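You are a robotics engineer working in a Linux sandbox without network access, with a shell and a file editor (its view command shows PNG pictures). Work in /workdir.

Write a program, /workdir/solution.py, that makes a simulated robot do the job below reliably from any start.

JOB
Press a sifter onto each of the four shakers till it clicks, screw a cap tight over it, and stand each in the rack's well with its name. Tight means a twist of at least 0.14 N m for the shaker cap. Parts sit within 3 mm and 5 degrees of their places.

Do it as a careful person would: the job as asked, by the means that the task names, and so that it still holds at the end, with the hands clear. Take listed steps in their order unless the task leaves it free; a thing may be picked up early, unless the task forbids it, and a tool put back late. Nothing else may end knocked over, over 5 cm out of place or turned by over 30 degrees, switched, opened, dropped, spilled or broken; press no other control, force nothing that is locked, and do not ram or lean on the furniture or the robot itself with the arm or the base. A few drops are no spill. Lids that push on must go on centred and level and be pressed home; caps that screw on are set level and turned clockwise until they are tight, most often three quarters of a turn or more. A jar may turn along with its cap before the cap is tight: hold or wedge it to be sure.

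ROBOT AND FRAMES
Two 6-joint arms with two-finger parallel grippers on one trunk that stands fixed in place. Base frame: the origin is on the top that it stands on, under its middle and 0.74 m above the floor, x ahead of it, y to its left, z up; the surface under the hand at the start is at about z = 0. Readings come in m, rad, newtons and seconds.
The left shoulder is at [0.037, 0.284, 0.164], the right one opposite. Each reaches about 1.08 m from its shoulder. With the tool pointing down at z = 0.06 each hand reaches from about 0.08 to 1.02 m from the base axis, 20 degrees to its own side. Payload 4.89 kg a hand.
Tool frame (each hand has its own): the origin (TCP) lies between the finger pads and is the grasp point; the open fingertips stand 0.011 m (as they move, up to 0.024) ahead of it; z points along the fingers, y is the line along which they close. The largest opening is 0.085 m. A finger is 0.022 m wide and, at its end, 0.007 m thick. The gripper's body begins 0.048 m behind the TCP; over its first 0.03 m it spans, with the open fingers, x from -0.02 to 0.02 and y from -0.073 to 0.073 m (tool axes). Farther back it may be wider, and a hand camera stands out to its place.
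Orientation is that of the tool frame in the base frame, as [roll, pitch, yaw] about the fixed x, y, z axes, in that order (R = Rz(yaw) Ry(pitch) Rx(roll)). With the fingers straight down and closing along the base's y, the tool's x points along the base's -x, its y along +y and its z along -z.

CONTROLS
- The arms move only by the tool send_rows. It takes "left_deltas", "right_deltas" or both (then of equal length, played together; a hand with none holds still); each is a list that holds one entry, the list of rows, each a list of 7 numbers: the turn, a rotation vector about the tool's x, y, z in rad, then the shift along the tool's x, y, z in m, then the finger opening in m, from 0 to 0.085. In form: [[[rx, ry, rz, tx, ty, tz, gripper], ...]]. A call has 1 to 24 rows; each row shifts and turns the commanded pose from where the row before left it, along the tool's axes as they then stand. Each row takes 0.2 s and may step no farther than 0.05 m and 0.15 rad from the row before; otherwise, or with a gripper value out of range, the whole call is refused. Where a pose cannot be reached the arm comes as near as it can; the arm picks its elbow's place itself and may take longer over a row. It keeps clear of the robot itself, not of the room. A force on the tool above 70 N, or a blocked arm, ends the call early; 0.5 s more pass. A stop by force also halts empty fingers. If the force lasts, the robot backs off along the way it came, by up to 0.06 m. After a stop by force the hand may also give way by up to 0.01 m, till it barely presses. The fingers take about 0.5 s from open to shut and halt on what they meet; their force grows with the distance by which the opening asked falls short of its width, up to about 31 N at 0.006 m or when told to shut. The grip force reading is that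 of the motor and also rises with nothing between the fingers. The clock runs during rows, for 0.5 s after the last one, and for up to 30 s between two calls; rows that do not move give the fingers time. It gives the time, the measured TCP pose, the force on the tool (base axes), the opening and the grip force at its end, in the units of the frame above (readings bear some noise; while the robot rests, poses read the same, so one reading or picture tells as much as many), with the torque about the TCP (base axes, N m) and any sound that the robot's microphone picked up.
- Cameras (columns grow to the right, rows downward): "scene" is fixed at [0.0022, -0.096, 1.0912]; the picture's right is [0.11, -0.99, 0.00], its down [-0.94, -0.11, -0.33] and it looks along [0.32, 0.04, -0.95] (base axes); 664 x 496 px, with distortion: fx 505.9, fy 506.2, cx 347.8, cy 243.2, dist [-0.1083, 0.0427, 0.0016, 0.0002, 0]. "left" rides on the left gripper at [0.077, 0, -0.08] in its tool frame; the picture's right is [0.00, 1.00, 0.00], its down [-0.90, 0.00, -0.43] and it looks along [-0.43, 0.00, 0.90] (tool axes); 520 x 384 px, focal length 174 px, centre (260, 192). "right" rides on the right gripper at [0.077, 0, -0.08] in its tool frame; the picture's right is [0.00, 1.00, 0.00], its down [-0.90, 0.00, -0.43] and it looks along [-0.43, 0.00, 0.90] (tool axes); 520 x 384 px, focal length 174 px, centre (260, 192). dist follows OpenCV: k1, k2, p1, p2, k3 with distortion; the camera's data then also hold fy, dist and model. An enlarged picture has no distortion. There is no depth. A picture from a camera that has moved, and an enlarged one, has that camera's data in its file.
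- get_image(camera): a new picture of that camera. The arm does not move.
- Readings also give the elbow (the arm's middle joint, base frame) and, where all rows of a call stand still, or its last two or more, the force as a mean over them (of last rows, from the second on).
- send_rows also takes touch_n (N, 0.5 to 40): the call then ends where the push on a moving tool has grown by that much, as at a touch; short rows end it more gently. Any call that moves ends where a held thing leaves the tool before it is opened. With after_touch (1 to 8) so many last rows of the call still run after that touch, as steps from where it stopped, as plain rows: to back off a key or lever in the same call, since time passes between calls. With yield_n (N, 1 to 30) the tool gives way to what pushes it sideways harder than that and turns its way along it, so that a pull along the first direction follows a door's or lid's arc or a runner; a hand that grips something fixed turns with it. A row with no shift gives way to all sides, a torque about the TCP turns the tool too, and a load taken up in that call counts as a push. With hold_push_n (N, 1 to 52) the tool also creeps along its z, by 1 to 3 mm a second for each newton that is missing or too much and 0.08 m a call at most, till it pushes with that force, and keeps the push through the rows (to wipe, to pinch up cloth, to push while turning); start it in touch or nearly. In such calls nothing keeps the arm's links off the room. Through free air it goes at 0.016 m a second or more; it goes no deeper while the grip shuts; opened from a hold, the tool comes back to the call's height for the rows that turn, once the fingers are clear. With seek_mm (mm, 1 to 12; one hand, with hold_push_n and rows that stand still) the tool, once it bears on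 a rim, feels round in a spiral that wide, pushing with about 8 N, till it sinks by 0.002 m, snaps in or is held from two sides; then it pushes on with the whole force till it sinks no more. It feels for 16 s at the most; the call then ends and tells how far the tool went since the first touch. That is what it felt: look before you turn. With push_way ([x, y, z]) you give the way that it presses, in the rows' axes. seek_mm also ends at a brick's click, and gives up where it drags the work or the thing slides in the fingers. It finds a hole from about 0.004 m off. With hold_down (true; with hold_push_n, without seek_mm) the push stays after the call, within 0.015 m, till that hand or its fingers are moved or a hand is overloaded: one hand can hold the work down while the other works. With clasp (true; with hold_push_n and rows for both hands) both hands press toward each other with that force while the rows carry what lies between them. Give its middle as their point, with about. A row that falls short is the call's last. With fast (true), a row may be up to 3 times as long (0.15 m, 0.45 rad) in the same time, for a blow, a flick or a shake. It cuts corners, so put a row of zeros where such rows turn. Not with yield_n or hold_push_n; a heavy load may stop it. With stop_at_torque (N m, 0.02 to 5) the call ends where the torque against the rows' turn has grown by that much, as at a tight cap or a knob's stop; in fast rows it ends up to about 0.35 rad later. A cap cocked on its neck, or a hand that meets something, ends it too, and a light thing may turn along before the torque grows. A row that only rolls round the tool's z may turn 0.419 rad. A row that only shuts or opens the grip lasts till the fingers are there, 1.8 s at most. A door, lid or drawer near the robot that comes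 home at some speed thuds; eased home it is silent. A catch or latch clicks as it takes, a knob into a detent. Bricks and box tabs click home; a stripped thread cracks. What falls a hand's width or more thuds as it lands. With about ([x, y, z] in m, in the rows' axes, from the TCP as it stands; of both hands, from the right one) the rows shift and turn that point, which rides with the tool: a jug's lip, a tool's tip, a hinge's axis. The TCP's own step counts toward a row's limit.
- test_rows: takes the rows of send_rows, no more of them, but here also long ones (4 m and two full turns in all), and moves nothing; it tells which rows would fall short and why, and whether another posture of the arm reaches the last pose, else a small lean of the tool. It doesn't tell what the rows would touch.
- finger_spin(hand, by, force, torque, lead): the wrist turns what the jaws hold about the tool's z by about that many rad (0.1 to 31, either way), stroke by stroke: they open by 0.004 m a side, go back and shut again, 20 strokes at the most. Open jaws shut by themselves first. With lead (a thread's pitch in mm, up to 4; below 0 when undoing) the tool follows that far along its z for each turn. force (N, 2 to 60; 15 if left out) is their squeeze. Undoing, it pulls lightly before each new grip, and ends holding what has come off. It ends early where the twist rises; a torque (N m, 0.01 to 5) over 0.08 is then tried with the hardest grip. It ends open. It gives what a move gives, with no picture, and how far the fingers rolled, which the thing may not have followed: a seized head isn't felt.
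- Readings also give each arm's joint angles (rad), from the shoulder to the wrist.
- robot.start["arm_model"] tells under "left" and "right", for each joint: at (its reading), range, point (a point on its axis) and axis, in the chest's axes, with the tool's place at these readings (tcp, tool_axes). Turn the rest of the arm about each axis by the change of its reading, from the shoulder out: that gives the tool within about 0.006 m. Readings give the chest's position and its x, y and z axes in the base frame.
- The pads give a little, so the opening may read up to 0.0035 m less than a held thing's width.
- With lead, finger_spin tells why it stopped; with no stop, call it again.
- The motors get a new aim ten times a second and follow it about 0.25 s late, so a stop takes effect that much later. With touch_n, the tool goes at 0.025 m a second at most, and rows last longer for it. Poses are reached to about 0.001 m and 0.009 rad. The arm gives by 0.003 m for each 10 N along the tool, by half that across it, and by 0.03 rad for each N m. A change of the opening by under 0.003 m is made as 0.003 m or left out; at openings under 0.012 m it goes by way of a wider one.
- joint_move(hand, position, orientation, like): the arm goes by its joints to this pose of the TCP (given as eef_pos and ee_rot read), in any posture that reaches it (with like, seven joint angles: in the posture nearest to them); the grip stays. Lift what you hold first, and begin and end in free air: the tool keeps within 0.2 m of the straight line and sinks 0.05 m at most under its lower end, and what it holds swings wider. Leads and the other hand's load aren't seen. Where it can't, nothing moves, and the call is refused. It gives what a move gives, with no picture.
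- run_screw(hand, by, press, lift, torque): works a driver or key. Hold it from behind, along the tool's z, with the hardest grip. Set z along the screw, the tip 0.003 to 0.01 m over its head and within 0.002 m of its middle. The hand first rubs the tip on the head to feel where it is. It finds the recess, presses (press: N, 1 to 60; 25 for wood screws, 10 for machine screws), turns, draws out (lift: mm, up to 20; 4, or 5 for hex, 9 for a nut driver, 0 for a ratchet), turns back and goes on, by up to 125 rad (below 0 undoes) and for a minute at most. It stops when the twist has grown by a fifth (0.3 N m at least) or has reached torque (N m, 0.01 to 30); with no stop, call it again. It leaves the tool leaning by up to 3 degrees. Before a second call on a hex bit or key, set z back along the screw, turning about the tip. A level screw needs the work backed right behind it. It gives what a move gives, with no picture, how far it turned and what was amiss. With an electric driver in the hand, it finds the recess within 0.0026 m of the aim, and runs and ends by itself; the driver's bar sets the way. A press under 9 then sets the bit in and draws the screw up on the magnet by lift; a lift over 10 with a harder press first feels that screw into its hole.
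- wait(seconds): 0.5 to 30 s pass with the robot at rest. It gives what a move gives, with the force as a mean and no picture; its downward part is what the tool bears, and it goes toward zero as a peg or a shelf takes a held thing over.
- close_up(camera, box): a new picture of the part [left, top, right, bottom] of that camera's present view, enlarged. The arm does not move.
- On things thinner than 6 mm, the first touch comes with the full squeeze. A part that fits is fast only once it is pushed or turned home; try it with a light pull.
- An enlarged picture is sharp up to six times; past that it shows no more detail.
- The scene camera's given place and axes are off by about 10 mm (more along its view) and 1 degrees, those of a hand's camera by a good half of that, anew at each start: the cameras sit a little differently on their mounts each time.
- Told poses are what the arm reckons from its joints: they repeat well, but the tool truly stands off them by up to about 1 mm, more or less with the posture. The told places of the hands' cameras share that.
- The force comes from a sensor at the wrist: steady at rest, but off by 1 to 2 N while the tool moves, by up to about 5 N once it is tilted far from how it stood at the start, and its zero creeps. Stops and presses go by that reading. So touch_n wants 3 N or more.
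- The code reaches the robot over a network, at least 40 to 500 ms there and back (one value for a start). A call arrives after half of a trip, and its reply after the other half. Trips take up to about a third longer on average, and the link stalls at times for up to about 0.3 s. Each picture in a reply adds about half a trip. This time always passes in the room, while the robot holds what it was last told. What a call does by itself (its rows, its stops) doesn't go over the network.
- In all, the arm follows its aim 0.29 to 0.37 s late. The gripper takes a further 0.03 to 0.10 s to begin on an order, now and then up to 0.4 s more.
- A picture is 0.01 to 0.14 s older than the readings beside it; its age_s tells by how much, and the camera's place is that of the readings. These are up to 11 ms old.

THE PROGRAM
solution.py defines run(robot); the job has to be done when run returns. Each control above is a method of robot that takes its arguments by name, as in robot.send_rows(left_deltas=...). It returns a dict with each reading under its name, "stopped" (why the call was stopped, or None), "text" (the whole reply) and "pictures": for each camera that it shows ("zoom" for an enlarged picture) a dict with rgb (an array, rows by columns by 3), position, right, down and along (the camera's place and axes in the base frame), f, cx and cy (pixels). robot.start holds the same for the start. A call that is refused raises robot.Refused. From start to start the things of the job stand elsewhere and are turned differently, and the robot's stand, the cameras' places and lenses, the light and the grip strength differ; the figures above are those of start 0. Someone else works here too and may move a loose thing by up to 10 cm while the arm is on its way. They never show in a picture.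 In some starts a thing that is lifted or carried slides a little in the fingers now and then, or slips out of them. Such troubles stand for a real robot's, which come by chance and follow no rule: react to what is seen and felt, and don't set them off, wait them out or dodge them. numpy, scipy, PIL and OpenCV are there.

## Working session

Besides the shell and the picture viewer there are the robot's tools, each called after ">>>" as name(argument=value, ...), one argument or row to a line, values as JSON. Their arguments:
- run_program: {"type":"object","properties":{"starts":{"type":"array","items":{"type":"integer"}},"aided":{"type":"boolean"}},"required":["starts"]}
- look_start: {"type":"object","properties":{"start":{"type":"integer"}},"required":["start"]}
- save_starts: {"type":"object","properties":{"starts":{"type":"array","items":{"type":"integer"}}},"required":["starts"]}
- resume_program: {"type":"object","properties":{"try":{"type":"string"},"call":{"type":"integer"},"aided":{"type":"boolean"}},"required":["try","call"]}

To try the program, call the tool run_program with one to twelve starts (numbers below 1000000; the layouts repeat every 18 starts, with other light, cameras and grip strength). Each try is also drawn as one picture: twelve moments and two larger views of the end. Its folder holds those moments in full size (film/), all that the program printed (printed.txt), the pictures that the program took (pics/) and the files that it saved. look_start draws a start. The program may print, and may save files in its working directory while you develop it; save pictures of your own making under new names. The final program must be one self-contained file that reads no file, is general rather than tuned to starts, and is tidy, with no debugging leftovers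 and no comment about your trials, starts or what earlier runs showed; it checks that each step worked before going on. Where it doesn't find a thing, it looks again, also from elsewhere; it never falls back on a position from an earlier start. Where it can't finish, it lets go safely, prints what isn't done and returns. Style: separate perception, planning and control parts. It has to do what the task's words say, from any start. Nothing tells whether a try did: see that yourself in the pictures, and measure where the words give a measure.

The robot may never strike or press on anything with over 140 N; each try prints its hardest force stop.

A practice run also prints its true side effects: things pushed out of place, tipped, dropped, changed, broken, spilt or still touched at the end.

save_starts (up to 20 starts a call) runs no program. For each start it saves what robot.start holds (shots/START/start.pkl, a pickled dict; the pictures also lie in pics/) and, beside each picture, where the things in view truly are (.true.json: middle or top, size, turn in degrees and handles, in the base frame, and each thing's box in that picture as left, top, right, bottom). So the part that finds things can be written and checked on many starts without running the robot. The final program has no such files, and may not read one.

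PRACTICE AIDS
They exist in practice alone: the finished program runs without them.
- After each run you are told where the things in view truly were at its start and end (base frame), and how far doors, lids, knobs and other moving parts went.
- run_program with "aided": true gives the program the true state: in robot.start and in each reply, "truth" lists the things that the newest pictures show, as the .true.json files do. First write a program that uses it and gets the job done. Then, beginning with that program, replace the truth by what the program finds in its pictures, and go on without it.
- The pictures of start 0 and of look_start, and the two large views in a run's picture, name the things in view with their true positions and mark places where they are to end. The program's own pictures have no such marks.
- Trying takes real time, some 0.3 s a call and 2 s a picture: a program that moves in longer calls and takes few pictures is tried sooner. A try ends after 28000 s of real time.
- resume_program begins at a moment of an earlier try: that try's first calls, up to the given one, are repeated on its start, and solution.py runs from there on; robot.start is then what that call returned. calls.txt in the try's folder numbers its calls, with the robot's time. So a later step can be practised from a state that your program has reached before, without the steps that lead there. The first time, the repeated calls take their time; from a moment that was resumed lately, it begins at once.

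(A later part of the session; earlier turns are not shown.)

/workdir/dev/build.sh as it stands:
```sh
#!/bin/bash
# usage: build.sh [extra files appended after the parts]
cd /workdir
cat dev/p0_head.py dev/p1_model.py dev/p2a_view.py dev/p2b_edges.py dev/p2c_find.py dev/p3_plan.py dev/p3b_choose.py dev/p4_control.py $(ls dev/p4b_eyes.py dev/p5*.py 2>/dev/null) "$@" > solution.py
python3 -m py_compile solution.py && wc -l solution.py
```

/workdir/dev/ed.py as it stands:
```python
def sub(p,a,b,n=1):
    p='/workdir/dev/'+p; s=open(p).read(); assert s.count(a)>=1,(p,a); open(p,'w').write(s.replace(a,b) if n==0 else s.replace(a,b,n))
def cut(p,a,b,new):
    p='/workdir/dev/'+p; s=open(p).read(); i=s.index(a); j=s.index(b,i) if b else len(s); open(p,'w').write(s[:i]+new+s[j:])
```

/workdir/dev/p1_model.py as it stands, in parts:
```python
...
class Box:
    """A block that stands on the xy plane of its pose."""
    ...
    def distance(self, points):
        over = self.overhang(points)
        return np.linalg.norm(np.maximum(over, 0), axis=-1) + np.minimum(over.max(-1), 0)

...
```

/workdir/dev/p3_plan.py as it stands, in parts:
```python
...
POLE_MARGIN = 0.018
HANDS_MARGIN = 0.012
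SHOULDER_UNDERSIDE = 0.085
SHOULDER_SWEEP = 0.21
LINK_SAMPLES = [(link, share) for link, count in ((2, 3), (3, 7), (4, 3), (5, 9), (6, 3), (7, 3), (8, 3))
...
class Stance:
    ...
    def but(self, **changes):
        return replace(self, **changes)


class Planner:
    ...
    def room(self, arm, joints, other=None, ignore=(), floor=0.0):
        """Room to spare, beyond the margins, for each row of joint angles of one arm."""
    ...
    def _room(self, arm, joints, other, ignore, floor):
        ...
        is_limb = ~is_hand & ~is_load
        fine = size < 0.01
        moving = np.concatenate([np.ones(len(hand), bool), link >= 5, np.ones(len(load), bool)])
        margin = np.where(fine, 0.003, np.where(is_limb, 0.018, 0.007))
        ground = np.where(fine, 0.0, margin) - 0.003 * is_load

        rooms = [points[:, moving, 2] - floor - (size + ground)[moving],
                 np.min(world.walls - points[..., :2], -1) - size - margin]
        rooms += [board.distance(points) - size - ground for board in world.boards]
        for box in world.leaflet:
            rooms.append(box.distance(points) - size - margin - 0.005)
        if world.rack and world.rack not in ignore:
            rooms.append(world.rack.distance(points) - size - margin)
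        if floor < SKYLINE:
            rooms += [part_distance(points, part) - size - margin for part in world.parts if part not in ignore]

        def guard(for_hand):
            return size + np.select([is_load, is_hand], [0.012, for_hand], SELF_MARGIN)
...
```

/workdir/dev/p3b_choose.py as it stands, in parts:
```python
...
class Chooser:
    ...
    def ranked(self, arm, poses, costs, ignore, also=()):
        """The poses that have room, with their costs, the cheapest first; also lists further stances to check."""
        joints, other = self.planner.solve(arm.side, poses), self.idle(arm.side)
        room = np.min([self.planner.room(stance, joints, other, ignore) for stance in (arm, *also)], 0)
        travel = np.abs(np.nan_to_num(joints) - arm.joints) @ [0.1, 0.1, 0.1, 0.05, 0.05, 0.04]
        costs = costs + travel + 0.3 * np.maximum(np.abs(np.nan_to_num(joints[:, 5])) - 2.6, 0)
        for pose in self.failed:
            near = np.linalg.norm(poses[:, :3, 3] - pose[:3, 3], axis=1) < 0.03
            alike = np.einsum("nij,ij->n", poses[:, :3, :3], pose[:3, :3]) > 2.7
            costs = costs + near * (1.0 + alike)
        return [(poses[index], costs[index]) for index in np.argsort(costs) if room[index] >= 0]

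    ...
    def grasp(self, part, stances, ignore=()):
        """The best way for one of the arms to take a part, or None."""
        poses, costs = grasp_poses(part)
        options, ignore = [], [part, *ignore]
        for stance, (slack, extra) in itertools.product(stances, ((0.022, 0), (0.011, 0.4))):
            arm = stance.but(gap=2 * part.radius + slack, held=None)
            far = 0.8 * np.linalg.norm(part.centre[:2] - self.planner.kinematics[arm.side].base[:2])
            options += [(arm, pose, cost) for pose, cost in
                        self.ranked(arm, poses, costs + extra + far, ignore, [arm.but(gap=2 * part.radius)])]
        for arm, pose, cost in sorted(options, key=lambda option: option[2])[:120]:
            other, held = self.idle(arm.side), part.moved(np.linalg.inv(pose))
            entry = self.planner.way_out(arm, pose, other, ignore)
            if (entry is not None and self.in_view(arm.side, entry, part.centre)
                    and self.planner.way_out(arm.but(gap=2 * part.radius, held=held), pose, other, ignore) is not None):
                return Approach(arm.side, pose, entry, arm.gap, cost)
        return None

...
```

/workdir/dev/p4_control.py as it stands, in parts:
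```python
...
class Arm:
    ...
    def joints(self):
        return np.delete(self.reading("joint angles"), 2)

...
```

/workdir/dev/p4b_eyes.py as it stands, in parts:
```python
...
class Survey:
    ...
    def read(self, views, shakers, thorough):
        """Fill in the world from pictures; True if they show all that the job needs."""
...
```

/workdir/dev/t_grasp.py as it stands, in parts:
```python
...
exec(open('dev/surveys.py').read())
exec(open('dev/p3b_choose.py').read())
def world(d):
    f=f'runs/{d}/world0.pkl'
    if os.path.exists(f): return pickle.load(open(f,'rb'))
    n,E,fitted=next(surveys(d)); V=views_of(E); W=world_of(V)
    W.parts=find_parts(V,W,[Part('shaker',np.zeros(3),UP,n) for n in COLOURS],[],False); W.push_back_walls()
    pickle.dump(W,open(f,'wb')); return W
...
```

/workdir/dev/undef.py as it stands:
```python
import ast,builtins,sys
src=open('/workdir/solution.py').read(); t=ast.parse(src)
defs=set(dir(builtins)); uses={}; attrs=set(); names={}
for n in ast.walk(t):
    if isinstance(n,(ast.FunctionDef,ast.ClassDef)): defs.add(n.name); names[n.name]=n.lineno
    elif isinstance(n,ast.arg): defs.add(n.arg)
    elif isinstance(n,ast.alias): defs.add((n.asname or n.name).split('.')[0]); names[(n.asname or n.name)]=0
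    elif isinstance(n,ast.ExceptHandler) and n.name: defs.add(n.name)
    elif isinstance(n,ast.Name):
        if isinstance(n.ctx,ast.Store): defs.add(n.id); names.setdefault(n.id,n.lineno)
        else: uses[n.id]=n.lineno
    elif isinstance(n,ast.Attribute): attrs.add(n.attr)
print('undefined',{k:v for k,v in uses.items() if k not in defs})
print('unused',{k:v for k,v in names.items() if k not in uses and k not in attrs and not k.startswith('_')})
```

```bash
cd /workdir && cp dev/p3_plan.py /tmp/p3_plan.bak && cp dev/p3b_choose.py /tmp/p3b.bak && python3 - <<'E'
exec(open('/workdir/dev/ed.py').read())
sub('p3_plan.py','''        rooms += [board.distance(points) - size - ground for board in world.boards]
''','''        rooms += [Box(board.pose, board.size + BOARD_MARGINS).distance(points) - size - ground for board in world.boards]
''')
sub('p3_plan.py','''HANDS_MARGIN = 0.012
''','''HANDS_MARGIN = 0.012
BOARD_MARGINS = np.array([0.004, 0.004, 0])
''')
sub('p3b_choose.py','''            options += [(arm, pose, cost) for pose, cost in
                        self.ranked(arm, poses, costs + extra + far, ignore, [arm.but(gap=2 * part.radius)])]
''','''            closing = [arm.but(gap=2 * part.radius + share * slack) for share in (0.5, 0)]
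            options += [(arm, *option) for option in self.ranked(arm, poses, costs + extra + far, ignore, closing)]
''')
sub('p3b_choose.py','''        room = np.min([self.planner.room(stance, joints, other, ignore) for stance in (arm, *also)], 0)
''','''        free = np.ones(len(poses), bool)
        for stance in (arm, *also):
            free[free] = self.planner.room(stance, joints[free], other, ignore) >= 0
''')
sub('p3b_choose.py','for index in np.argsort(costs) if room[index] >= 0]','for index in np.argsort(costs) if free[index]]')
E
time python3 dev/t_grasp.py 2>&1 | sed 's/np.float64//g' | cut -c1-900
```

```text
144 cpu 120 none [('028_start83', 'sifter', ((0.154), (0.321))), ('028_start86', 'sifter', ((0.178), (0.487)))]
('028_start83', 'sifter', ((0.154), (0.321))) None None
('028_start84', 'cap', ((0.549), (0.246))) 1.13 2.98
('028_start86', 'sifter', ((0.178), (0.487))) None None
('029_start99', 'cap', ((0.249), (-0.264))) 1.44 1.94
real	1m5.121s
user	1m55.546s
sys	0m5.160s
```

```bash
cd /workdir && dev/build.sh && python3 dev/undef.py; cp solution.py /workdir/dev/clean_candidate.py; dev/build.sh dev/x_log.py
```

```text
2550 solution.py
undefined {}
unused {}
2636 solution.py
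```

>>> run_program(
  starts=[106,107,108,109,110,111,112,113,114,115,116,117],
)

```text
start 106: the program ran to its end; ended at 1110 s after 567 calls; force stops 0; side effects: none; picture: runs/030_start106/film.png
truly, at the start (base frame, m): shaker rack middle [0.341, -0.109, 0.014], turned -93.0 degrees; salt shaker middle [0.464, -0.508, 0.05], turned 131.0 degrees; pepper shaker middle [0.43, 0.118, 0.05], turned 55.0 degrees; garlic shaker middle [0.278, -0.515, 0.05], turned -33.0 degrees; cayenne shaker middle [0.296, 0.146, 0.05], turned -104.0 degrees; sifter middle [0.456, -0.374, 0.015], turned 119.0 degrees; shaker cap middle [0.374, -0.569, 0.02], turned 66.0 degrees; sifter middle [0.151, 0.268, 0.005], turned -178.0 degrees; shaker cap middle [0.46, -0.028, 0.012], turned -57.0 degrees; sifter middle [0.442, -0.21, 0.005], turned 21.0 degrees; shaker cap middle [0.266, -0.584, 0.022], turned -92.0 degrees; sifter middle [0.401, 0.378, 0.005], turned 95.0 degrees; shaker cap middle [0.206, -0.06, 0.012], turned -146.0 degrees; green board middle [0.337, -0.442, 0.005], turned -67.0 degrees; leaflet middle [0.607, -0.089, 0.133], turned -89.0 degrees; green board middle [0.358, 0.216, 0.005], turned -101.0 degrees
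truly, at the end (base frame, m): shaker rack middle [0.342, -0.11, 0.014], turned -94.0 degrees; salt shaker middle [0.357, -0.015, 0.048], turned 140.0 degrees; pepper shaker middle [0.353, -0.078, 0.048], turned -9.0 degrees; garlic shaker middle [0.349, -0.143, 0.048], turned -76.0 degrees; cayenne shaker middle [0.346, -0.206, 0.048], turned 160.0 degrees; sifter middle [0.346, -0.206, 0.085], turned 95.0 degrees; shaker cap middle [0.346, -0.206, 0.082], turned -169.0 degrees; sifter middle [0.353, -0.078, 0.085], turned 123.0 degrees; shaker cap middle [0.353, -0.078, 0.082], turned 65.0 degrees; sifter middle [0.349, -0.143, 0.085], turned -76.0 degrees; shaker cap middle [0.357, -0.015, 0.082], turned 108.0 degrees; sifter middle [0.357, -0.015, 0.085], turned -59.0 degrees; shaker cap middle [0.349, -0.143, 0.082], turned -130.0 degrees; green board middle [0.337, -0.442, 0.005], turned -67.0 degrees; green board middle [0.358, 0.216, 0.005], turned -101.0 degrees; leaflet middle [0.607, -0.089, 0.133], turned -89.0 degrees
Looking again: the garlic shaker slipped out of the right hand.
The garlic shaker's cap is tight: it took 0.20 N m or more.
The cayenne shaker's cap is tight: it took 0.20 N m or more.
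The salt shaker's cap is tight: it took 0.20 N m or more.
The pepper shaker's cap is tight: it took 0.20 N m or more.
Done: all four shakers have their sifters, are capped tight and stand in their wells.

start 107: the program ran to its end; ended at 1050 s after 525 calls; force stops 0; side effects: none; picture: runs/030_start107/film.png
truly, at the start (base frame, m): shaker rack middle [0.356, -0.091, 0.014], turned -89.0 degrees; salt shaker middle [0.441, -0.328, 0.05], turned 99.0 degrees; pepper shaker middle [0.46, 0.316, 0.05], turned 128.0 degrees; cayenne shaker middle [0.288, 0.204, 0.05], turned -177.0 degrees; sifter middle [0.532, -0.434, 0.012], turned 82.0 degrees; shaker cap middle [0.458, -0.447, 0.022], turned 66.0 degrees; sifter middle [0.13, 0.305, 0.005], turned 42.0 degrees; shaker cap middle [0.252, -0.026, 0.012], turned -23.0 degrees; sifter middle [0.448, -0.244, 0.013], turned -19.0 degrees; shaker cap middle [0.219, -0.106, 0.012], turned -26.0 degrees; sifter middle [0.261, 0.438, 0.013], turned 96.0 degrees; shaker cap middle [0.281, 0.363, 0.022], turned 33.0 degrees; leaflet middle [0.609, -0.035, 0.133], turned -90.0 degrees; green board middle [0.361, -0.4, 0.005], turned -76.0 degrees
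truly, at the end (base frame, m): shaker rack middle [0.356, -0.091, 0.014], turned -89.0 degrees; salt shaker middle [0.366, 0.004, 0.048], turned 83.0 degrees; pepper shaker middle [0.366, -0.06, 0.048], turned -13.0 degrees; garlic shaker middle [0.366, -0.124, 0.048], turned -87.0 degrees; cayenne shaker middle [0.367, -0.188, 0.048], turned 91.0 degrees; sifter middle [0.367, -0.188, 0.085], turned 48.0 degrees; shaker cap middle [0.366, -0.06, 0.082], turned -135.0 degrees; shaker cap middle [0.366, 0.004, 0.082], turned -176.0 degrees; sifter middle [0.366, 0.004, 0.085], turned -68.0 degrees; shaker cap middle [0.367, -0.188, 0.082], turned 66.0 degrees; shaker cap middle [0.366, -0.124, 0.082], turned 102.0 degrees; green board middle [0.361, -0.4, 0.005], turned -76.0 degrees; green board middle [0.329, 0.266, 0.005], turned -114.0 degrees
The cayenne shaker's cap is tight: it took 0.20 N m or more.
The salt shaker's cap is tight: it took 0.20 N m or more.
The pepper shaker's cap is tight: it took 0.20 N m or more.
The garlic shaker's cap is tight: it took 0.20 N m or more.
Done: all four shakers have their sifters, are capped tight and stand in their wells.

start 108: the program ran to its end; ended at 1108 s after 546 calls; force stops 0; side effects: none; picture: runs/030_start108/film.png
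truly, at the start (base frame, m): shaker rack middle [0.314, 0.03, 0.014], turned -88.0 degrees; salt shaker middle [0.452, -0.231, 0.05], turned 118.0 degrees; pepper shaker middle [0.125, 0.095, 0.04], turned -64.0 degrees; garlic shaker middle [0.255, -0.169, 0.05], turned 84.0 degrees; cayenne shaker middle [0.315, 0.48, 0.04], turned 171.0 degrees; sifter middle [0.433, -0.356, 0.015], turned 116.0 degrees; sifter middle [0.198, -0.054, 0.005], turned 135.0 degrees; shaker cap middle [0.198, 0.282, 0.022], turned 30.0 degrees; sifter middle [0.214, 0.077, 0.005], turned -118.0 degrees; shaker cap middle [0.135, -0.21, 0.016], turned -64.0 degrees; sifter middle [0.441, 0.388, 0.015], turned 45.0 degrees; shaker cap middle [0.227, 0.375, 0.022], turned -51.0 degrees; leaflet middle [0.555, 0.04, 0.133], turned -90.0 degrees; green board middle [0.322, -0.274, 0.005], turned -80.0 degrees
truly, at the end (base frame, m): shaker rack middle [0.314, 0.03, 0.014], turned -88.0 degrees; salt shaker middle [0.32, 0.126, 0.048], turned 141.0 degrees; pepper shaker middle [0.322, 0.062, 0.048], turned -138.0 degrees; garlic shaker middle [0.324, -0.001, 0.048], turned 66.0 degrees; cayenne shaker middle [0.326, -0.064, 0.048], turned -6.0 degrees; shaker cap middle [0.326, -0.064, 0.082], turned -112.0 degrees; shaker cap middle [0.324, -0.001, 0.082], turned 143.0 degrees; shaker cap middle [0.322, 0.062, 0.082], turned 20.0 degrees; sifter middle [0.32, 0.126, 0.085], turned -51.0 degrees; shaker cap middle [0.32, 0.126, 0.082], turned -147.0 degrees; green board middle [0.302, 0.333, 0.005], turned -96.0 degrees; green board middle [0.322, -0.274, 0.005], turned -80.0 degrees; leaflet middle [0.555, 0.04, 0.133], turned -90.0 degrees
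The cayenne shaker's cap is tight: it took 0.20 N m or more.
The pepper shaker's cap is tight: it took 0.20 N m or more.
The garlic shaker's cap is tight: it took 0.20 N m or more.
The salt shaker's cap is tight: it took 0.20 N m or more.
Done: all four shakers have their sifters, are capped tight and stand in their wells.

start 109: the program ran to its end; ended at 1532 s after 700 calls; force stops 0; side effects: none; picture: runs/030_start109/film.png
truly, at the start (base frame, m): shaker rack middle [0.324, -0.051, 0.014], turned -86.0 degrees; salt shaker middle [0.195, -0.258, 0.05], turned -114.0 degrees; pepper shaker middle [0.189, 0.33, 0.022], turned -107.0 degrees; garlic shaker middle [0.201, -0.117, 0.04], turned -147.0 degrees; shaker cap middle [0.401, -0.279, 0.022], turned 12.0 degrees; sifter middle [0.327, 0.159, 0.015], turned 29.0 degrees; shaker cap middle [0.454, -0.012, 0.012], turned 142.0 degrees; sifter middle [0.594, -0.34, 0.005], turned 72.0 degrees; shaker cap middle [0.313, -0.254, 0.022], turned 146.0 degrees; sifter middle [0.189, 0.141, 0.005], turned 53.0 degrees; shaker cap middle [0.202, 0.232, 0.017], turned -32.0 degrees; leaflet middle [0.611, -0.056, 0.133], turned -90.0 degrees; green board middle [0.329, -0.356, 0.005], turned -82.0 degrees; green board middle [0.388, 0.27, 0.005], turned -108.0 degrees
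truly, at the end (base frame, m): shaker rack middle [0.324, -0.051, 0.014], turned -86.0 degrees; salt shaker middle [0.328, 0.045, 0.048], turned -168.0 degrees; pepper shaker middle [0.332, -0.019, 0.048], turned 112.0 degrees; garlic shaker middle [0.337, -0.083, 0.048], turned 146.0 degrees; cayenne shaker middle [0.34, -0.146, 0.048], turned 171.0 degrees; shaker cap middle [0.328, 0.045, 0.082], turned 52.0 degrees; shaker cap middle [0.332, -0.019, 0.082], turned -154.0 degrees; shaker cap middle [0.337, -0.083, 0.082], turned -87.0 degrees; shaker cap middle [0.34, -0.146, 0.082], turned 10.0 degrees; green board middle [0.329, -0.356, 0.005], turned -82.0 degrees; green board middle [0.388, 0.27, 0.005], turned -108.0 degrees; leaflet middle [0.611, -0.056, 0.133], turned -90.0 degrees
The garlic shaker's cap is tight: it took 0.20 N m or more.
The salt shaker's cap is tight: it took 0.20 N m or more.
The pepper shaker's cap is tight: it took 0.20 N m or more.
The cayenne shaker's cap is tight: it took 0.20 N m or more.
Done: all four shakers have their sifters, are capped tight and stand in their wells.

start 110: the program ran to its end; ended at 1393 s after 669 calls; force stops 0; side effects: none; picture: runs/030_start110/film.png
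truly, at the start (base frame, m): shaker rack middle [0.345, -0.065, 0.014], turned -90.0 degrees; salt shaker middle [0.19, -0.296, 0.05], turned 12.0 degrees; pepper shaker middle [0.57, 0.267, 0.022], turned 85.0 degrees; garlic shaker middle [0.461, -0.125, 0.04], turned 148.0 degrees; cayenne shaker middle [0.415, 0.334, 0.05], turned -110.0 degrees; sifter middle [0.277, -0.346, 0.015], turned 44.0 degrees; shaker cap middle [0.458, -0.408, 0.022], turned 172.0 degrees; sifter middle [0.398, -0.3, 0.015], turned -82.0 degrees; shaker cap middle [0.229, -0.506, 0.018], turned -36.0 degrees; sifter middle [0.324, 0.328, 0.015], turned 121.0 degrees; shaker cap middle [0.167, 0.304, 0.012], turned -37.0 degrees; leaflet middle [0.608, -0.058, 0.133], turned -91.0 degrees; green board middle [0.349, -0.36, 0.005], turned -81.0 degrees; green board middle [0.351, 0.265, 0.005], turned -98.0 degrees
truly, at the end (base frame, m): shaker rack middle [0.345, -0.065, 0.014], turned -90.0 degrees; salt shaker middle [0.355, 0.03, 0.048], turned 81.0 degrees; pepper shaker middle [0.355, -0.033, 0.048], turned -139.0 degrees; garlic shaker middle [0.356, -0.098, 0.048], turned 130.0 degrees; cayenne shaker middle [0.355, -0.162, 0.048], turned 86.0 degrees; sifter middle [0.355, -0.033, 0.085], turned 33.0 degrees; shaker cap middle [0.355, -0.162, 0.082], turned -64.0 degrees; shaker cap middle [0.355, 0.03, 0.082], turned 93.0 degrees; sifter middle [0.356, -0.098, 0.085], turned -73.0 degrees; shaker cap middle [0.356, -0.098, 0.082], turned 150.0 degrees; sifter middle [0.355, 0.03, 0.085], turned 70.0 degrees; shaker cap middle [0.355, -0.033, 0.082], turned -68.0 degrees; green board middle [0.349, -0.36, 0.005], turned -81.0 degrees; green board middle [0.351, 0.265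, 0.005], turned -98.0 degrees; leaflet middle [0.608, -0.058, 0.133], turned -91.0 degrees
Looking again: the salt shaker slipped out of the left hand.
The salt shaker's cap is tight: it took 0.20 N m or more.
The cayenne shaker's cap is tight: it took 0.20 N m or more.
Looking again: the garlic shaker slipped out of the right hand.
The garlic shaker's cap is tight: it took 0.20 N m or more.
The pepper shaker's cap is tight: it took 0.20 N m or more.
Done: all four shakers have their sifters, are capped tight and stand in their wells.

start 111: the program ran to its end; ended at 1147 s after 549 calls; force stops 0; side effects: none; picture: runs/030_start111/film.png
truly, at the start (base frame, m): shaker rack middle [0.35, 0.04, 0.014], turned -90.0 degrees; salt shaker middle [0.468, -0.314, 0.05], turned 46.0 degrees; pepper shaker middle [0.427, 0.324, 0.05], turned 101.0 degrees; garlic shaker middle [0.28, -0.427, 0.05], turned -64.0 degrees; cayenne shaker middle [0.181, 0.249, 0.04], turned 173.0 degrees; sifter middle [0.233, 0.001, 0.005], turned 18.0 degrees; shaker cap middle [0.379, -0.179, 0.022], turned -118.0 degrees; sifter middle [0.462, 0.105, 0.005], turned -89.0 degrees; shaker cap middle [0.506, 0.415, 0.022], turned -41.0 degrees; sifter middle [0.447, -0.074, 0.005], turned -108.0 degrees; shaker cap middle [0.247, -0.286, 0.022], turned 56.0 degrees; sifter middle [0.256, 0.49, 0.015], turned -174.0 degrees; shaker cap middle [0.313, 0.515, 0.017], turned 82.0 degrees; leaflet middle [0.607, 0.071, 0.133], turned -87.0 degrees; green board middle [0.369, -0.278, 0.005], turned -70.0 degrees; green board middle [0.348, 0.353, 0.005], turned -109.0 degrees
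truly, at the end (base frame, m): shaker rack middle [0.35, 0.04, 0.014], turned -90.0 degrees; salt shaker middle [0.36, 0.135, 0.048], turned 58.0 degrees; pepper shaker middle [0.36, 0.071, 0.048], turned -40.0 degrees; garlic shaker middle [0.359, 0.008, 0.048], turned -48.0 degrees; cayenne shaker middle [0.36, -0.055, 0.048], turned 71.0 degrees; shaker cap middle [0.36, 0.071, 0.082], turned 8.0 degrees; sifter middle [0.36, -0.055, 0.085], turned 178.0 degrees; shaker cap middle [0.36, -0.055, 0.082], turned -15.0 degrees; sifter middle [0.36, 0.135, 0.085], turned -136.0 degrees; shaker cap middle [0.359, 0.008, 0.082], turned -160.0 degrees; shaker cap middle [0.36, 0.135, 0.082], turned 110.0 degrees; green board middle [0.348, 0.353, 0.005], turned -109.0 degrees; green board middle [0.369, -0.278, 0.005], turned -70.0 degrees; leaflet middle [0.607, 0.071, 0.133], turned -87.0 degrees
The pepper shaker's cap is tight: it took 0.20 N m or more.
The salt shaker's cap is tight: it took 0.20 N m or more.
The cayenne shaker's cap is tight: it took 0.20 N m or more.
The garlic shaker's cap is tight: it took 0.20 N m or more.
Done: all four shakers have their sifters, are capped tight and stand in their wells.

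start 112: the program ran to its end; ended at 1574 s after 824 calls; force stops 0; side effects: shaker pepper is still touched; picture: runs/030_start112/film.png
truly, at the start (base frame, m): shaker rack middle [0.322, 0.001, 0.014], turned -93.0 degrees; salt shaker middle [0.229, -0.386, 0.05], turned -174.0 degrees; pepper shaker middle [0.223, 0.302, 0.05], turned 80.0 degrees; garlic shaker middle [0.299, -0.234, 0.05], turned -100.0 degrees; cayenne shaker middle [0.462, 0.182, 0.04], turned -127.0 degrees; sifter middle [0.461, -0.396, 0.015], turned -69.0 degrees; shaker cap middle [0.506, -0.387, 0.018], turned 68.0 degrees; sifter middle [0.214, 0.381, 0.011], turned 99.0 degrees; shaker cap middle [0.163, 0.125, 0.012], turned 172.0 degrees; sifter middle [0.234, -0.202, 0.015], turned 82.0 degrees; shaker cap middle [0.441, -0.011, 0.012], turned 136.0 degrees; sifter middle [0.533, 0.335, 0.014], turned 26.0 degrees; shaker cap middle [0.534, 0.386, 0.022], turned 138.0 degrees; leaflet middle [0.605, 0.04, 0.133], turned -90.0 degrees; green board middle [0.339, -0.286, 0.005], turned -86.0 degrees; green board middle [0.382, 0.368, 0.005], turned -108.0 degrees
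truly, at the end (base frame, m): shaker rack middle [0.322, 0.001, 0.014], turned -93.0 degrees; salt shaker middle [0.232, -0.391, 0.05], turned -173.0 degrees; pepper shaker middle [0.455, 0.38, 0.301], turned -53.0 degrees; garlic shaker middle [0.299, -0.235, 0.05], turned -100.0 degrees; cayenne shaker middle [0.462, 0.182, 0.04], turned -127.0 degrees; sifter middle [0.461, -0.396, 0.015], turned -69.0 degrees; shaker cap middle [0.449, 0.38, 0.267], turned -84.0 degrees; sifter middle [0.214, 0.381, 0.011], turned 99.0 degrees; shaker cap middle [0.119, 0.075, 0.012], turned 153.0 degrees; shaker cap middle [0.441, -0.011, 0.012], turned 136.0 degrees; sifter middle [0.533, 0.335, 0.014], turned 26.0 degrees; shaker cap middle [0.534, 0.386, 0.022], turned 138.0 degrees; green board middle [0.382, 0.368, 0.005], turned -108.0 degrees; green board middle [0.339, -0.286, 0.005], turned -86.0 degrees
Looking again: the left hand missed the cap.
Looking again: the pepper shaker slipped out of the right hand.
Looking again: there is no place for the pepper shaker.
Looking again: there is no place for the pepper shaker.
Looking again: there is no place for the pepper shaker.
Looking again: there is no place for the pepper shaker.
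Looking again: there is no place for the pepper shaker.
Looking again: there is no place for the pepper shaker.
Looking again: there is no place for the pepper shaker.
Looking again: there is no place for the pepper shaker.
Looking again: there is no place for the pepper shaker.
Looking again: there is no place for the pepper shaker.
Looking again: there is no place for the pepper shaker.
Looking again: there is no place for the pepper shaker.
Could not tidy up: there is no place for the pepper shaker.
Not done: the salt shaker: its sifter is not on, its cap is not on, its cap is not tight.
Not done: the pepper shaker: its cap is not tight.
Not done: the garlic shaker: its sifter is not on, its cap is not on, its cap is not tight.
Not done: the cayenne shaker: its sifter is not on, its cap is not on, its cap is not tight.

start 113: the program ran to its end; ended at 1374 s after 608 calls; force stops 0; side effects: none; picture: runs/030_start113/film.png
truly, at the start (base frame, m): shaker rack middle [0.382, 0.144, 0.014], turned -112.0 degrees; salt shaker middle [0.148, -0.183, 0.022], turned 112.0 degrees; pepper shaker middle [0.16, 0.611, 0.022], turned -104.0 degrees; garlic shaker middle [0.439, -0.05, 0.05], turned -124.0 degrees; cayenne shaker middle [0.367, 0.592, 0.05], turned 80.0 degrees; sifter middle [0.556, -0.223, 0.014], turned 93.0 degrees; shaker cap middle [0.178, -0.062, 0.012], turned 6.0 degrees; sifter middle [0.243, 0.021, 0.005], turned 24.0 degrees; shaker cap middle [0.242, 0.185, 0.012], turned -66.0 degrees; sifter middle [0.312, -0.366, 0.012], turned -146.0 degrees; shaker cap middle [0.304, -0.283, 0.022], turned 162.0 degrees; sifter middle [0.222, 0.544, 0.015], turned -123.0 degrees; shaker cap middle [0.211, 0.323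, 0.012], turned 83.0 degrees; leaflet middle [0.605, 0.14, 0.133], turned -90.0 degrees; green board middle [0.377, -0.193, 0.005], turned -67.0 degrees; green board middle [0.34, 0.471, 0.005], turned -101.0 degrees
truly, at the end (base frame, m): shaker rack middle [0.381, 0.144, 0.014], turned -112.0 degrees; salt shaker middle [0.427, 0.229, 0.048], turned -62.0 degrees; pepper shaker middle [0.402, 0.169, 0.048], turned 162.0 degrees; garlic shaker middle [0.378, 0.11, 0.048], turned -160.0 degrees; cayenne shaker middle [0.354, 0.05, 0.048], turned -128.0 degrees; sifter middle [0.402, 0.169, 0.085], turned 98.0 degrees; shaker cap middle [0.354, 0.05, 0.082], turned 83.0 degrees; sifter middle [0.378, 0.11, 0.085], turned -42.0 degrees; shaker cap middle [0.402, 0.169, 0.082], turned 62.0 degrees; shaker cap middle [0.378, 0.11, 0.082], turned -131.0 degrees; shaker cap middle [0.427, 0.229, 0.082], turned 5.0 degrees; green board middle [0.34, 0.471, 0.005], turned -101.0 degrees; leaflet middle [0.605, 0.14, 0.133], turned -90.0 degrees; green board middle [0.377, -0.193, 0.005], turned -67.0 degrees
The cayenne shaker's cap is tight: it took 0.20 N m or more.
The garlic shaker's cap is tight: it took 0.20 N m or more.
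The pepper shaker's cap is tight: it took 0.20 N m or more.
The salt shaker's cap is tight: it took 0.20 N m or more.
Done: all four shakers have their sifters, are capped tight and stand in their wells.

start 114: the program ran to its end; ended at 1312 s after 613 calls; force stops 0; side effects: none; picture: runs/030_start114/film.png
truly, at the start (base frame, m): shaker rack middle [0.35, 0.04, 0.014], turned -90.0 degrees; salt shaker middle [0.366, -0.449, 0.022], turned -170.0 degrees; pepper shaker middle [0.561, 0.346, 0.022], turned -97.0 degrees; garlic shaker middle [0.2, -0.079, 0.04], turned 68.0 degrees; cayenne shaker middle [0.138, 0.286, 0.022], turned 85.0 degrees; sifter middle [0.24, -0.193, 0.015], turned -143.0 degrees; shaker cap middle [0.42, -0.232, 0.022], turned -176.0 degrees; sifter middle [0.478, 0.517, 0.005], turned -112.0 degrees; shaker cap middle [0.222, 0.473, 0.018], turned -137.0 degrees; sifter middle [0.286, -0.4, 0.015], turned 33.0 degrees; shaker cap middle [0.337, -0.179, 0.022], turned 100.0 degrees; sifter middle [0.243, 0.295, 0.015], turned -89.0 degrees; shaker cap middle [0.479, 0.452, 0.022], turned -96.0 degrees; leaflet middle [0.605, 0.04, 0.133], turned -90.0 degrees; green board middle [0.355, 0.342, 0.005], turned -97.0 degrees; green board middle [0.35, -0.262, 0.005], turned -79.0 degrees
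truly, at the end (base frame, m): shaker rack middle [0.35, 0.04, 0.014], turned -90.0 degrees; salt shaker middle [0.36, 0.135, 0.048], turned 25.0 degrees; pepper shaker middle [0.359, 0.072, 0.048], turned -142.0 degrees; garlic shaker middle [0.36, 0.007, 0.048], turned 7.0 degrees; cayenne shaker middle [0.359, -0.057, 0.048], turned 126.0 degrees; shaker cap middle [0.359, 0.072, 0.082], turned 13.0 degrees; sifter middle [0.36, 0.135, 0.085], turned 124.0 degrees; shaker cap middle [0.359, -0.057, 0.082], turned -35.0 degrees; shaker cap middle [0.36, 0.007, 0.082], turned -138.0 degrees; shaker cap middle [0.36, 0.135, 0.082], turned -45.0 degrees; green board middle [0.355, 0.342, 0.005], turned -97.0 degrees; green board middle [0.35, -0.262, 0.005], turned -79.0 degrees
The garlic shaker's cap is tight: it took 0.20 N m or more.
Looking again: the right hand missed the cap.
The salt shaker's cap is tight: it took 0.20 N m or more.
The pepper shaker's cap is tight: it took 0.20 N m or more.
The cayenne shaker's cap is tight: it took 0.20 N m or more.
Done: all four shakers have their sifters, are capped tight and stand in their wells.

start 115: the program ran to its end; ended at 1113 s after 567 calls; force stops 0; side effects: none; picture: runs/030_start115/film.png
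truly, at the start (base frame, m): shaker rack middle [0.352, 0.022, 0.014], turned -86.0 degrees; salt shaker middle [0.51, -0.295, 0.05], turned 1.0 degrees; pepper shaker middle [0.525, 0.404, 0.05], turned 120.0 degrees; garlic shaker middle [0.538, -0.259, 0.04], turned -99.0 degrees; cayenne shaker middle [0.449, 0.098, 0.04], turned -166.0 degrees; sifter middle [0.456, -0.135, 0.015], turned -136.0 degrees; shaker cap middle [0.29, -0.373, 0.022], turned -20.0 degrees; sifter middle [0.121, 0.229, 0.005], turned -93.0 degrees; shaker cap middle [0.253, 0.052, 0.012], turned 162.0 degrees; sifter middle [0.444, -0.243, 0.015], turned -102.0 degrees; shaker cap middle [0.242, -0.039, 0.012], turned 41.0 degrees; sifter middle [0.408, 0.504, 0.005], turned 85.0 degrees; shaker cap middle [0.229, 0.324, 0.022], turned 55.0 degrees; leaflet middle [0.609, 0.008, 0.133], turned -88.0 degrees
truly, at the end (base frame, m): shaker rack middle [0.352, 0.022, 0.014], turned -86.0 degrees; salt shaker middle [0.356, 0.117, 0.048], turned -6.0 degrees; pepper shaker middle [0.359, 0.054, 0.048], turned -59.0 degrees; garlic shaker middle [0.364, -0.01, 0.048], turned -151.0 degrees; cayenne shaker middle [0.368, -0.072, 0.048], turned 97.0 degrees; sifter middle [0.368, -0.072, 0.085], turned 150.0 degrees; shaker cap middle [0.364, -0.01, 0.082], turned 110.0 degrees; shaker cap middle [0.359, 0.054, 0.082], turned -122.0 degrees; sifter middle [0.356, 0.117, 0.085], turned -133.0 degrees; shaker cap middle [0.356, 0.117, 0.082], turned 98.0 degrees; sifter middle [0.359, 0.054, 0.085], turned -88.0 degrees; shaker cap middle [0.368, -0.072, 0.082], turned 131.0 degrees; green board middle [0.369, 0.338, 0.005], turned -103.0 degrees; green board middle [0.358, -0.273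, 0.005], turned -83.0 degrees
Looking again: the right hand missed the sifter.
The salt shaker's cap is tight: it took 0.20 N m or more.
The pepper shaker's cap is tight: it took 0.20 N m or more.
The cayenne shaker's cap is tight: it took 0.20 N m or more.
The garlic shaker's cap is tight: it took 0.20 N m or more.
Done: all four shakers have their sifters, are capped tight and stand in their wells.

start 116: the program ran to its end; ended at 1205 s after 540 calls; force stops 0; side effects: none; picture: runs/030_start116/film.png
truly, at the start (base frame, m): shaker rack middle [0.374, 0.048, 0.014], turned -84.0 degrees; salt shaker middle [0.398, -0.313, 0.05], turned -15.0 degrees; pepper shaker middle [0.434, 0.331, 0.05], turned 16.0 degrees; garlic shaker middle [0.163, -0.19, 0.05], turned -150.0 degrees; cayenne shaker middle [0.183, 0.258, 0.05], turned 77.0 degrees; sifter middle [0.269, -0.416, 0.015], turned 20.0 degrees; shaker cap middle [0.379, -0.208, 0.022], turned 4.0 degrees; sifter middle [0.225, 0.099, 0.005], turned 66.0 degrees; shaker cap middle [0.22, 0.473, 0.022], turned -19.0 degrees; sifter middle [0.333, -0.396, 0.015], turned -158.0 degrees; shaker cap middle [0.262, 0.004, 0.012], turned 19.0 degrees; sifter middle [0.511, 0.423, 0.012], turned -157.0 degrees; shaker cap middle [0.385, 0.461, 0.022], turned -46.0 degrees; leaflet middle [0.614, 0.021, 0.133], turned -89.0 degrees; green board middle [0.339, -0.27, 0.005], turned -75.0 degrees; green board middle [0.342, 0.358, 0.005], turned -98.0 degrees
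truly, at the end (base frame, m): shaker rack middle [0.374, 0.048, 0.014], turned -84.0 degrees; salt shaker middle [0.374, 0.144, 0.048], turned 48.0 degrees; pepper shaker middle [0.381, 0.08, 0.048], turned -98.0 degrees; garlic shaker middle [0.386, 0.017, 0.048], turned 177.0 degrees; cayenne shaker middle [0.393, -0.047, 0.048], turned -29.0 degrees; shaker cap middle [0.381, 0.08, 0.082], turned 136.0 degrees; shaker cap middle [0.386, 0.017, 0.082], turned -156.0 degrees; shaker cap middle [0.374, 0.144, 0.082], turned 172.0 degrees; sifter middle [0.374, 0.144, 0.085], turned 100.0 degrees; shaker cap middle [0.393, -0.047, 0.082], turned -9.0 degrees; green board middle [0.342, 0.358, 0.005], turned -98.0 degrees; green board middle [0.339, -0.27, 0.005], turned -75.0 degrees
The cayenne shaker's cap is tight: it took 0.20 N m or more.
The salt shaker's cap is tight: it took 0.20 N m or more.
The pepper shaker's cap is tight: it took 0.20 N m or more.
The garlic shaker's cap is tight: it took 0.20 N m or more.
Done: all four shakers have their sifters, are capped tight and stand in their wells.

start 117: the program ran to its end; ended at 1401 s after 694 calls; force stops 0; side effects: none; picture: runs/030_start117/film.png
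truly, at the start (base frame, m): shaker rack middle [0.37, -0.037, 0.014], turned -76.0 degrees; salt shaker middle [0.435, -0.288, 0.05], turned -114.0 degrees; garlic shaker middle [0.203, -0.451, 0.04], turned -9.0 degrees; cayenne shaker middle [0.463, 0.214, 0.05], turned -82.0 degrees; sifter middle [0.36, -0.47, 0.015], turned -84.0 degrees; shaker cap middle [0.249, -0.263, 0.012], turned 161.0 degrees; sifter middle [0.525, 0.32, 0.012], turned 85.0 degrees; shaker cap middle [0.427, 0.323, 0.022], turned 136.0 degrees; sifter middle [0.199, -0.35, 0.013], turned -85.0 degrees; shaker cap middle [0.545, -0.338, 0.012], turned 35.0 degrees; sifter middle [0.153, 0.147, 0.005], turned -30.0 degrees; shaker cap middle [0.266, 0.439, 0.017], turned -136.0 degrees; leaflet middle [0.604, -0.046, 0.133], turned -91.0 degrees; green board middle [0.356, 0.276, 0.005], turned -100.0 degrees; green board middle [0.372, -0.387, 0.005], turned -75.0 degrees
truly, at the end (base frame, m): shaker rack middle [0.37, -0.037, 0.014], turned -76.0 degrees; salt shaker middle [0.355, 0.057, 0.048], turned -121.0 degrees; pepper shaker middle [0.371, -0.004, 0.048], turned 64.0 degrees; garlic shaker middle [0.387, -0.066, 0.048], turned 1.0 degrees; cayenne shaker middle [0.402, -0.128, 0.048], turned 153.0 degrees; shaker cap middle [0.387, -0.066, 0.082], turned 44.0 degrees; sifter middle [0.402, -0.128, 0.085], turned -174.0 degrees; shaker cap middle [0.355, 0.057, 0.082], turned -136.0 degrees; shaker cap middle [0.402, -0.128, 0.082], turned 161.0 degrees; shaker cap middle [0.371, -0.004, 0.082], turned 58.0 degrees; green board middle [0.372, -0.387, 0.005], turned -75.0 degrees; green board middle [0.356, 0.276, 0.005], turned -100.0 degrees
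The salt shaker's cap is tight: it took 0.20 N m or more.
The cayenne shaker's cap is tight: it took 0.20 N m or more.
The pepper shaker's cap is tight: it took 0.20 N m or more.
Looking again: the right arm did not arrive (stopped in row 18 (right hand): the force on the tool changed by 
The garlic shaker's cap is tight: it took 0.20 N m or more.
Done: all four shakers have their sifters, are capped tight and stand in their wells.
```

```bash
cd /workdir; sed -n 1,75p runs/030_start112/log.txt | cut -c1-230; echo; grep -n "Looking" -B7 -A3 runs/030_start117/log.txt | cut -c1-230
```

```text
  [0 t0] == round
  [52 t85] cal [1.3, 1.5, -1.1] [-0.29, 0.5, -0.69] misfit 0.3 13
  [52 t85] cal [7.5, 0.2, 13.2] [-0.19, -0.1, -0.19] misfit 0.2 13
  [52 t85] survey True  16 boards 2 table 0.72 0.68 pep(0.223,0.303) cay(0.462,0.183) gar(0.300,-0.235) sal(0.229,-0.386) cap(0.534,0.387) cap(0.442,-0.011) cap(0.506,-0.386) cap(0.163,0.125) sif(0.214,0.381) sif(0.462,-0.396) sif
  [52 t85] == assemble pepper shaker
  [54 t118] sees pepper shaker s0.47 [222.8, 302.3, 50.0] shift 0.2 
  [60 t129] seize left pepper shaker gap 0.0435 gf 22.4 lean 0.24
  [63 t133] held pepper shaker s0.54 at [-3.3, 0.2, 21.5] moved [-1.6, 0.2, 4.9] lean [13.6, 0.0] 
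  [66 t143] touch True pepper shaker foot [210.2, 0.1, 0.0] F [-1.0, 0.8, 0.2]
  [68 t146] == press_sifter pepper
  [71 t154] sees sifter s0.63 [234.9, -201.8, 15.0] shift 0.4 
  [78 t168] seize right sifter gap 0.038 gf 22.8 lean 0.00
  [80 t170] held sifter s0.38 at [-0.9, 0.1, 18.9] moved [-0.3, 0.1, -0.0] lean [-0.1, -0.0] 
  [82 t172] sees pepper shaker s0.49 [210.5, 0.7, 40.0] shift 0.9 
  [83 t172] held sifter s0.50 at [-0.6, -0.5, 18.9] moved [0.3, -0.5, -0.0] lean [-0.1, -0.0] 
  [84 t176] bring [210.5, 0.7, 83.0] left [-0.2, -0.1, 0.7] calls 1 tilt 0.2 W [[0.4, 0.0, -0.3], [0.0, 0.04, 0.0]]
  [85 t179] touch True sifter foot [210.6, 1.2, 73.3] F [-0.1, -0.4, 1.2]
  [94 t188] press False F [1.7, 0.9, 8.5] tcp 92.9
  [98 t194] touch True None F [0.1, -0.2, 0.7]
  [104 t201] ! heard: snap
  [106 t203] press True F [-1.3, -1.7, 8.6] tcp 106.0
  [107 t204] == start_cap pepper
  [110 t214] sees cap s0.58 [162.9, 125.4, 11.5] shift 0.7 
Looking again: the left hand missed the cap.
  [114 t225] == round
  [143 t252] survey True  16 boards 2 table 0.72 0.68 cay(0.463,0.183) gar(0.300,-0.235) pep(0.211,0.001) sal(0.229,-0.386) cap(0.534,0.387) cap(0.441,-0.011) cap(0.506,-0.387) cap(0.136,0.044) sif(0.461,-0.396) sif(0.214,0.381) s
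  [143 t252] == assemble pepper shaker
  [143 t252] == start_cap pepper
  [145 t284] sees cap s0.53 [506.6, -387.2, 17.1] shift 1.9 
  [152 t298] seize right cap gap 0.0445 gf 22.5 lean 0.01
  [154 t299] held cap s0.59 at [0.2, 0.1, 12.9] moved [0.5, 0.1, -1.4] lean [-2.8, 0.0] 
  [157 t311] sees pepper shaker s0.61 [211.0, 1.7, 40.0] shift 0.3 
  [158 t311] held cap s0.57 at [1.7, 0.5, 13.0] moved [1.4, 0.4, 0.1] lean [-2.5, -0.0] 
  [163 t319] bring [211.0, 1.7, 85.0] left [0.4, -0.6, 0.6] calls 5 tilt 0.2 W [[0.2, -0.6, -0.2], [0.08, 0.02, 0.0]]
  [164 t324] touch True cap foot [210.5, 0.7, 68.7] F [-0.3, -0.4, 0.2]
  [166 t333] screw 5.86 stop False wound 2.85 top [211.6, 0.2, 89.0] F [0.6, -1.7, 7.9] Tz 0.02
  [172 t342] seize right cap gap 0.0445 gf 22.9 lean 0.00
  [174 t351] screw 5.70 stop False wound 2.85 top [213.4, 0.5, 86.6] F [1.4, -2.9, 7.1] Tz -0.02
  [176 t353] sees pepper shaker s0.00 None
  [176 t353] == tighten right
  [177 t354] ! stopped in row 1 (right hand): the held thing left the tool; the commanded pose is now the measured one
Looking again: the pepper shaker slipped out of the right hand.
  [177 t354] == round
  [203 t378] survey True  16 boards 2 table 0.72 0.68 cay(0.463,0.183) pepL(0.100,0.029) gar(0.300,-0.235) sal(0.229,-0.386) cap(0.534,0.386) cap(0.442,-0.011) cap(0.120,0.075) sif(0.461,-0.396) sif(0.214,0.381) sif(0.533,0.335) c
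  [203 t378] == assemble pepper shaker
  [206 t402] sees pepper shaker s0.59 [100.2, 29.2, 22.6] shift 0.2 
  [208 t411] touch True None F [1.0, 1.5, -0.8]
  [212 t419] sees pepper shaker s0.57 [100.2, 12.0, 22.7] shift 0.8 
  [214 t435] sees pepper shaker s0.55 [100.0, 12.1, 22.5] shift 0.3 
  [216 t445] touch True None F [1.0, 2.2, -0.7]
  [220 t454] sees pepper shaker s0.56 [100.4, -5.3, 22.5] shift 0.6 
  [222 t463] sees pepper shaker s0.54 [100.4, -5.3, 22.5] shift 0.1 
  [229 t482] seize left pepper shaker gap 0.0435 gf 22.4 lean 2.66
  [231 t484] held pepper shaker s0.64 at [0.6, -0.2, 15.4] moved [0.3, -0.2, -0.1] lean [26.8, -0.1] 
Looking again: there is no place for the pepper shaker.
  [231 t484] == round
  [257 t508] survey True  16 boards 2 table 0.72 0.68 cay(0.462,0.183) gar(0.300,-0.235) sal(0.229,-0.386) cap(0.539,0.395) cap(0.441,-0.011) cap(0.120,0.075) cap(0.473,0.157) cap(0.534,0.353) sif(0.461,-0.396) sif(0.214,0.381) si
  [288 t566] survey True  30 boards 2 table 0.73 0.68 cay(0.462,0.182) gar(0.300,-0.235) sal(0.229,-0.386) cap(0.534,0.387) cap(0.473,0.157) cap(0.528,0.348) sif(0.461,-0.396) sif(0.214,0.381) sif(0.533,0.335) cpu 179
  [288 t566] survey True T 30 boards 2 table 0.73 0.68 cay(0.462,0.182) gar(0.300,-0.235) sal(0.229,-0.386) cap(0.534,0.387) cap(0.473,0.157) cap(0.528,0.348) sif(0.461,-0.396) sif(0.214,0.381) sif(0.533,0.335) cpu 212
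Looking again: there is no place for the pepper shaker.
  [288 t566] == round
  [312 t616] survey True  16 boards 2 table 0.72 0.68 cay(0.462,0.183) gar(0.300,-0.235) sal(0.229,-0.386) cap(0.539,0.395) cap(0.441,-0.011) cap(0.120,0.075) cap(0.474,0.156) sif(0.461,-0.397) sif(0.214,0.381) sif(0.569,0.404) si
  [342 t670] survey True  30 boards 2 table 0.73 0.68 cay(0.462,0.183) gar(0.300,-0.235) sal(0.229,-0.386) cap(0.534,0.387) cap(0.474,0.156) cap(0.587,0.284) cap(0.120,0.075) sif(0.461,-0.396) sif(0.214,0.381) sif(0.533,0.335) sif
  [342 t670] survey True T 30 boards 2 table 0.73 0.68 cay(0.462,0.183) gar(0.300,-0.235) sal(0.229,-0.386) cap(0.534,0.387) cap(0.474,0.156) cap(0.587,0.284) cap(0.120,0.075) sif(0.461,-0.396) sif(0.214,0.381) sif(0.533,0.335) si
Looking again: there is no place for the pepper shaker.
  [342 t670] == round
  [366 t719] survey True  16 boards 2 table 0.72 0.68 cay(0.462,0.183) gar(0.300,-0.235) sal(0.229,-0.386) cap(0.441,-0.011) cap(0.538,0.394) cap(0.120,0.075) cap(0.475,0.152) sif(0.461,-0.396) sif(0.214,0.381) sif(0.560,0.396) si
  [396 t779] survey True  30 boards 2 table 0.73 0.68 cay(0.462,0.183) gar(0.300,-0.235) sal(0.229,-0.386) cap(0.441,-0.011) cap(0.534,0.387) cap(0.475,0.153) cap(0.120,0.075) sif(0.461,-0.396) sif(0.214,0.381) sif(0.533,0.335) cp
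  [396 t779] survey True T 30 boards 2 table 0.73 0.68 cay(0.462,0.183) gar(0.300,-0.235) sal(0.229,-0.386) cap(0.441,-0.011) cap(0.534,0.387) cap(0.475,0.153) cap(0.120,0.075) sif(0.461,-0.396) sif(0.214,0.381) sif(0.533,0.335) c
Looking again: there is no place for the pepper shaker.
  [396 t779] == round
  [420 t828] survey True  16 boards 2 table 0.72 0.68 cay(0.462,0.183) gar(0.300,-0.235) sal(0.229,-0.386) cap(0.442,-0.011) cap(0.539,0.395) cap(0.120,0.074) cap(0.469,0.151) sif(0.461,-0.397) sif(0.214,0.381) sif(0.536,0.337) si
  [447 t879] survey True  28 boards 2 table 0.73 0.68 cay(0.462,0.183) gar(0.300,-0.235) sal(0.229,-0.386) cap(0.534,0.387) cap(0.120,0.075) cap(0.464,0.145) cap(0.442,-0.011) cap(0.524,0.362) sif(0.461,-0.396) sif(0.214,0.381) si
  [447 t879] survey True T 28 boards 2 table 0.73 0.68 cay(0.462,0.183) gar(0.300,-0.235) sal(0.229,-0.386) cap(0.534,0.387) cap(0.120,0.075) capL(0.479,0.154) cap(0.442,-0.011) cap(0.524,0.362) sif(0.461,-0.396) sif(0.214,0.381) 
Looking again: there is no place for the pepper shaker.

172-  [503 t1023] == assemble garlic shaker
173-  [506 t1031] sees garlic shaker s0.54 [202.0, -452.0, 40.0] shift 1.0 
174-  [512 t1044] seize right garlic shaker gap 0.0436 gf 37.6 lean 0.48
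175-  [515 t1049] held garlic shaker s0.45 at [-5.7, 0.1, 23.1] moved [-2.5, 0.1, 4.7] lean [26.6, 0.0] 
176-  [518 t1060] touch True garlic shaker foot [224.2, 0.2, -0.8] F [-0.3, -0.1, 2.3]
177-  [520 t1063] == press_sifter garlic
178-  [522 t1066] sees sifter s0.67 [198.9, -350.3, 12.6] shift 1.0 
179:Looking again: the right arm did not arrive (stopped in row 18 (right hand): the force on the tool changed by as much as was asked; the commanded pose now lies on the row's line, as far along as the tool got).
180-  [525 t1080] == round
181-  [552 t1110] survey True  16 boards 2 table 0.71 0.58 salW(0.355,0.058) pepW(0.371,-0.004) cayW(0.403,-0.128) gar(0.224,0.000) cap(0.249,-0.264) sif(0.199,-0.351) cpu 153
182-  [552 t1110] == assemble garlic shaker
```

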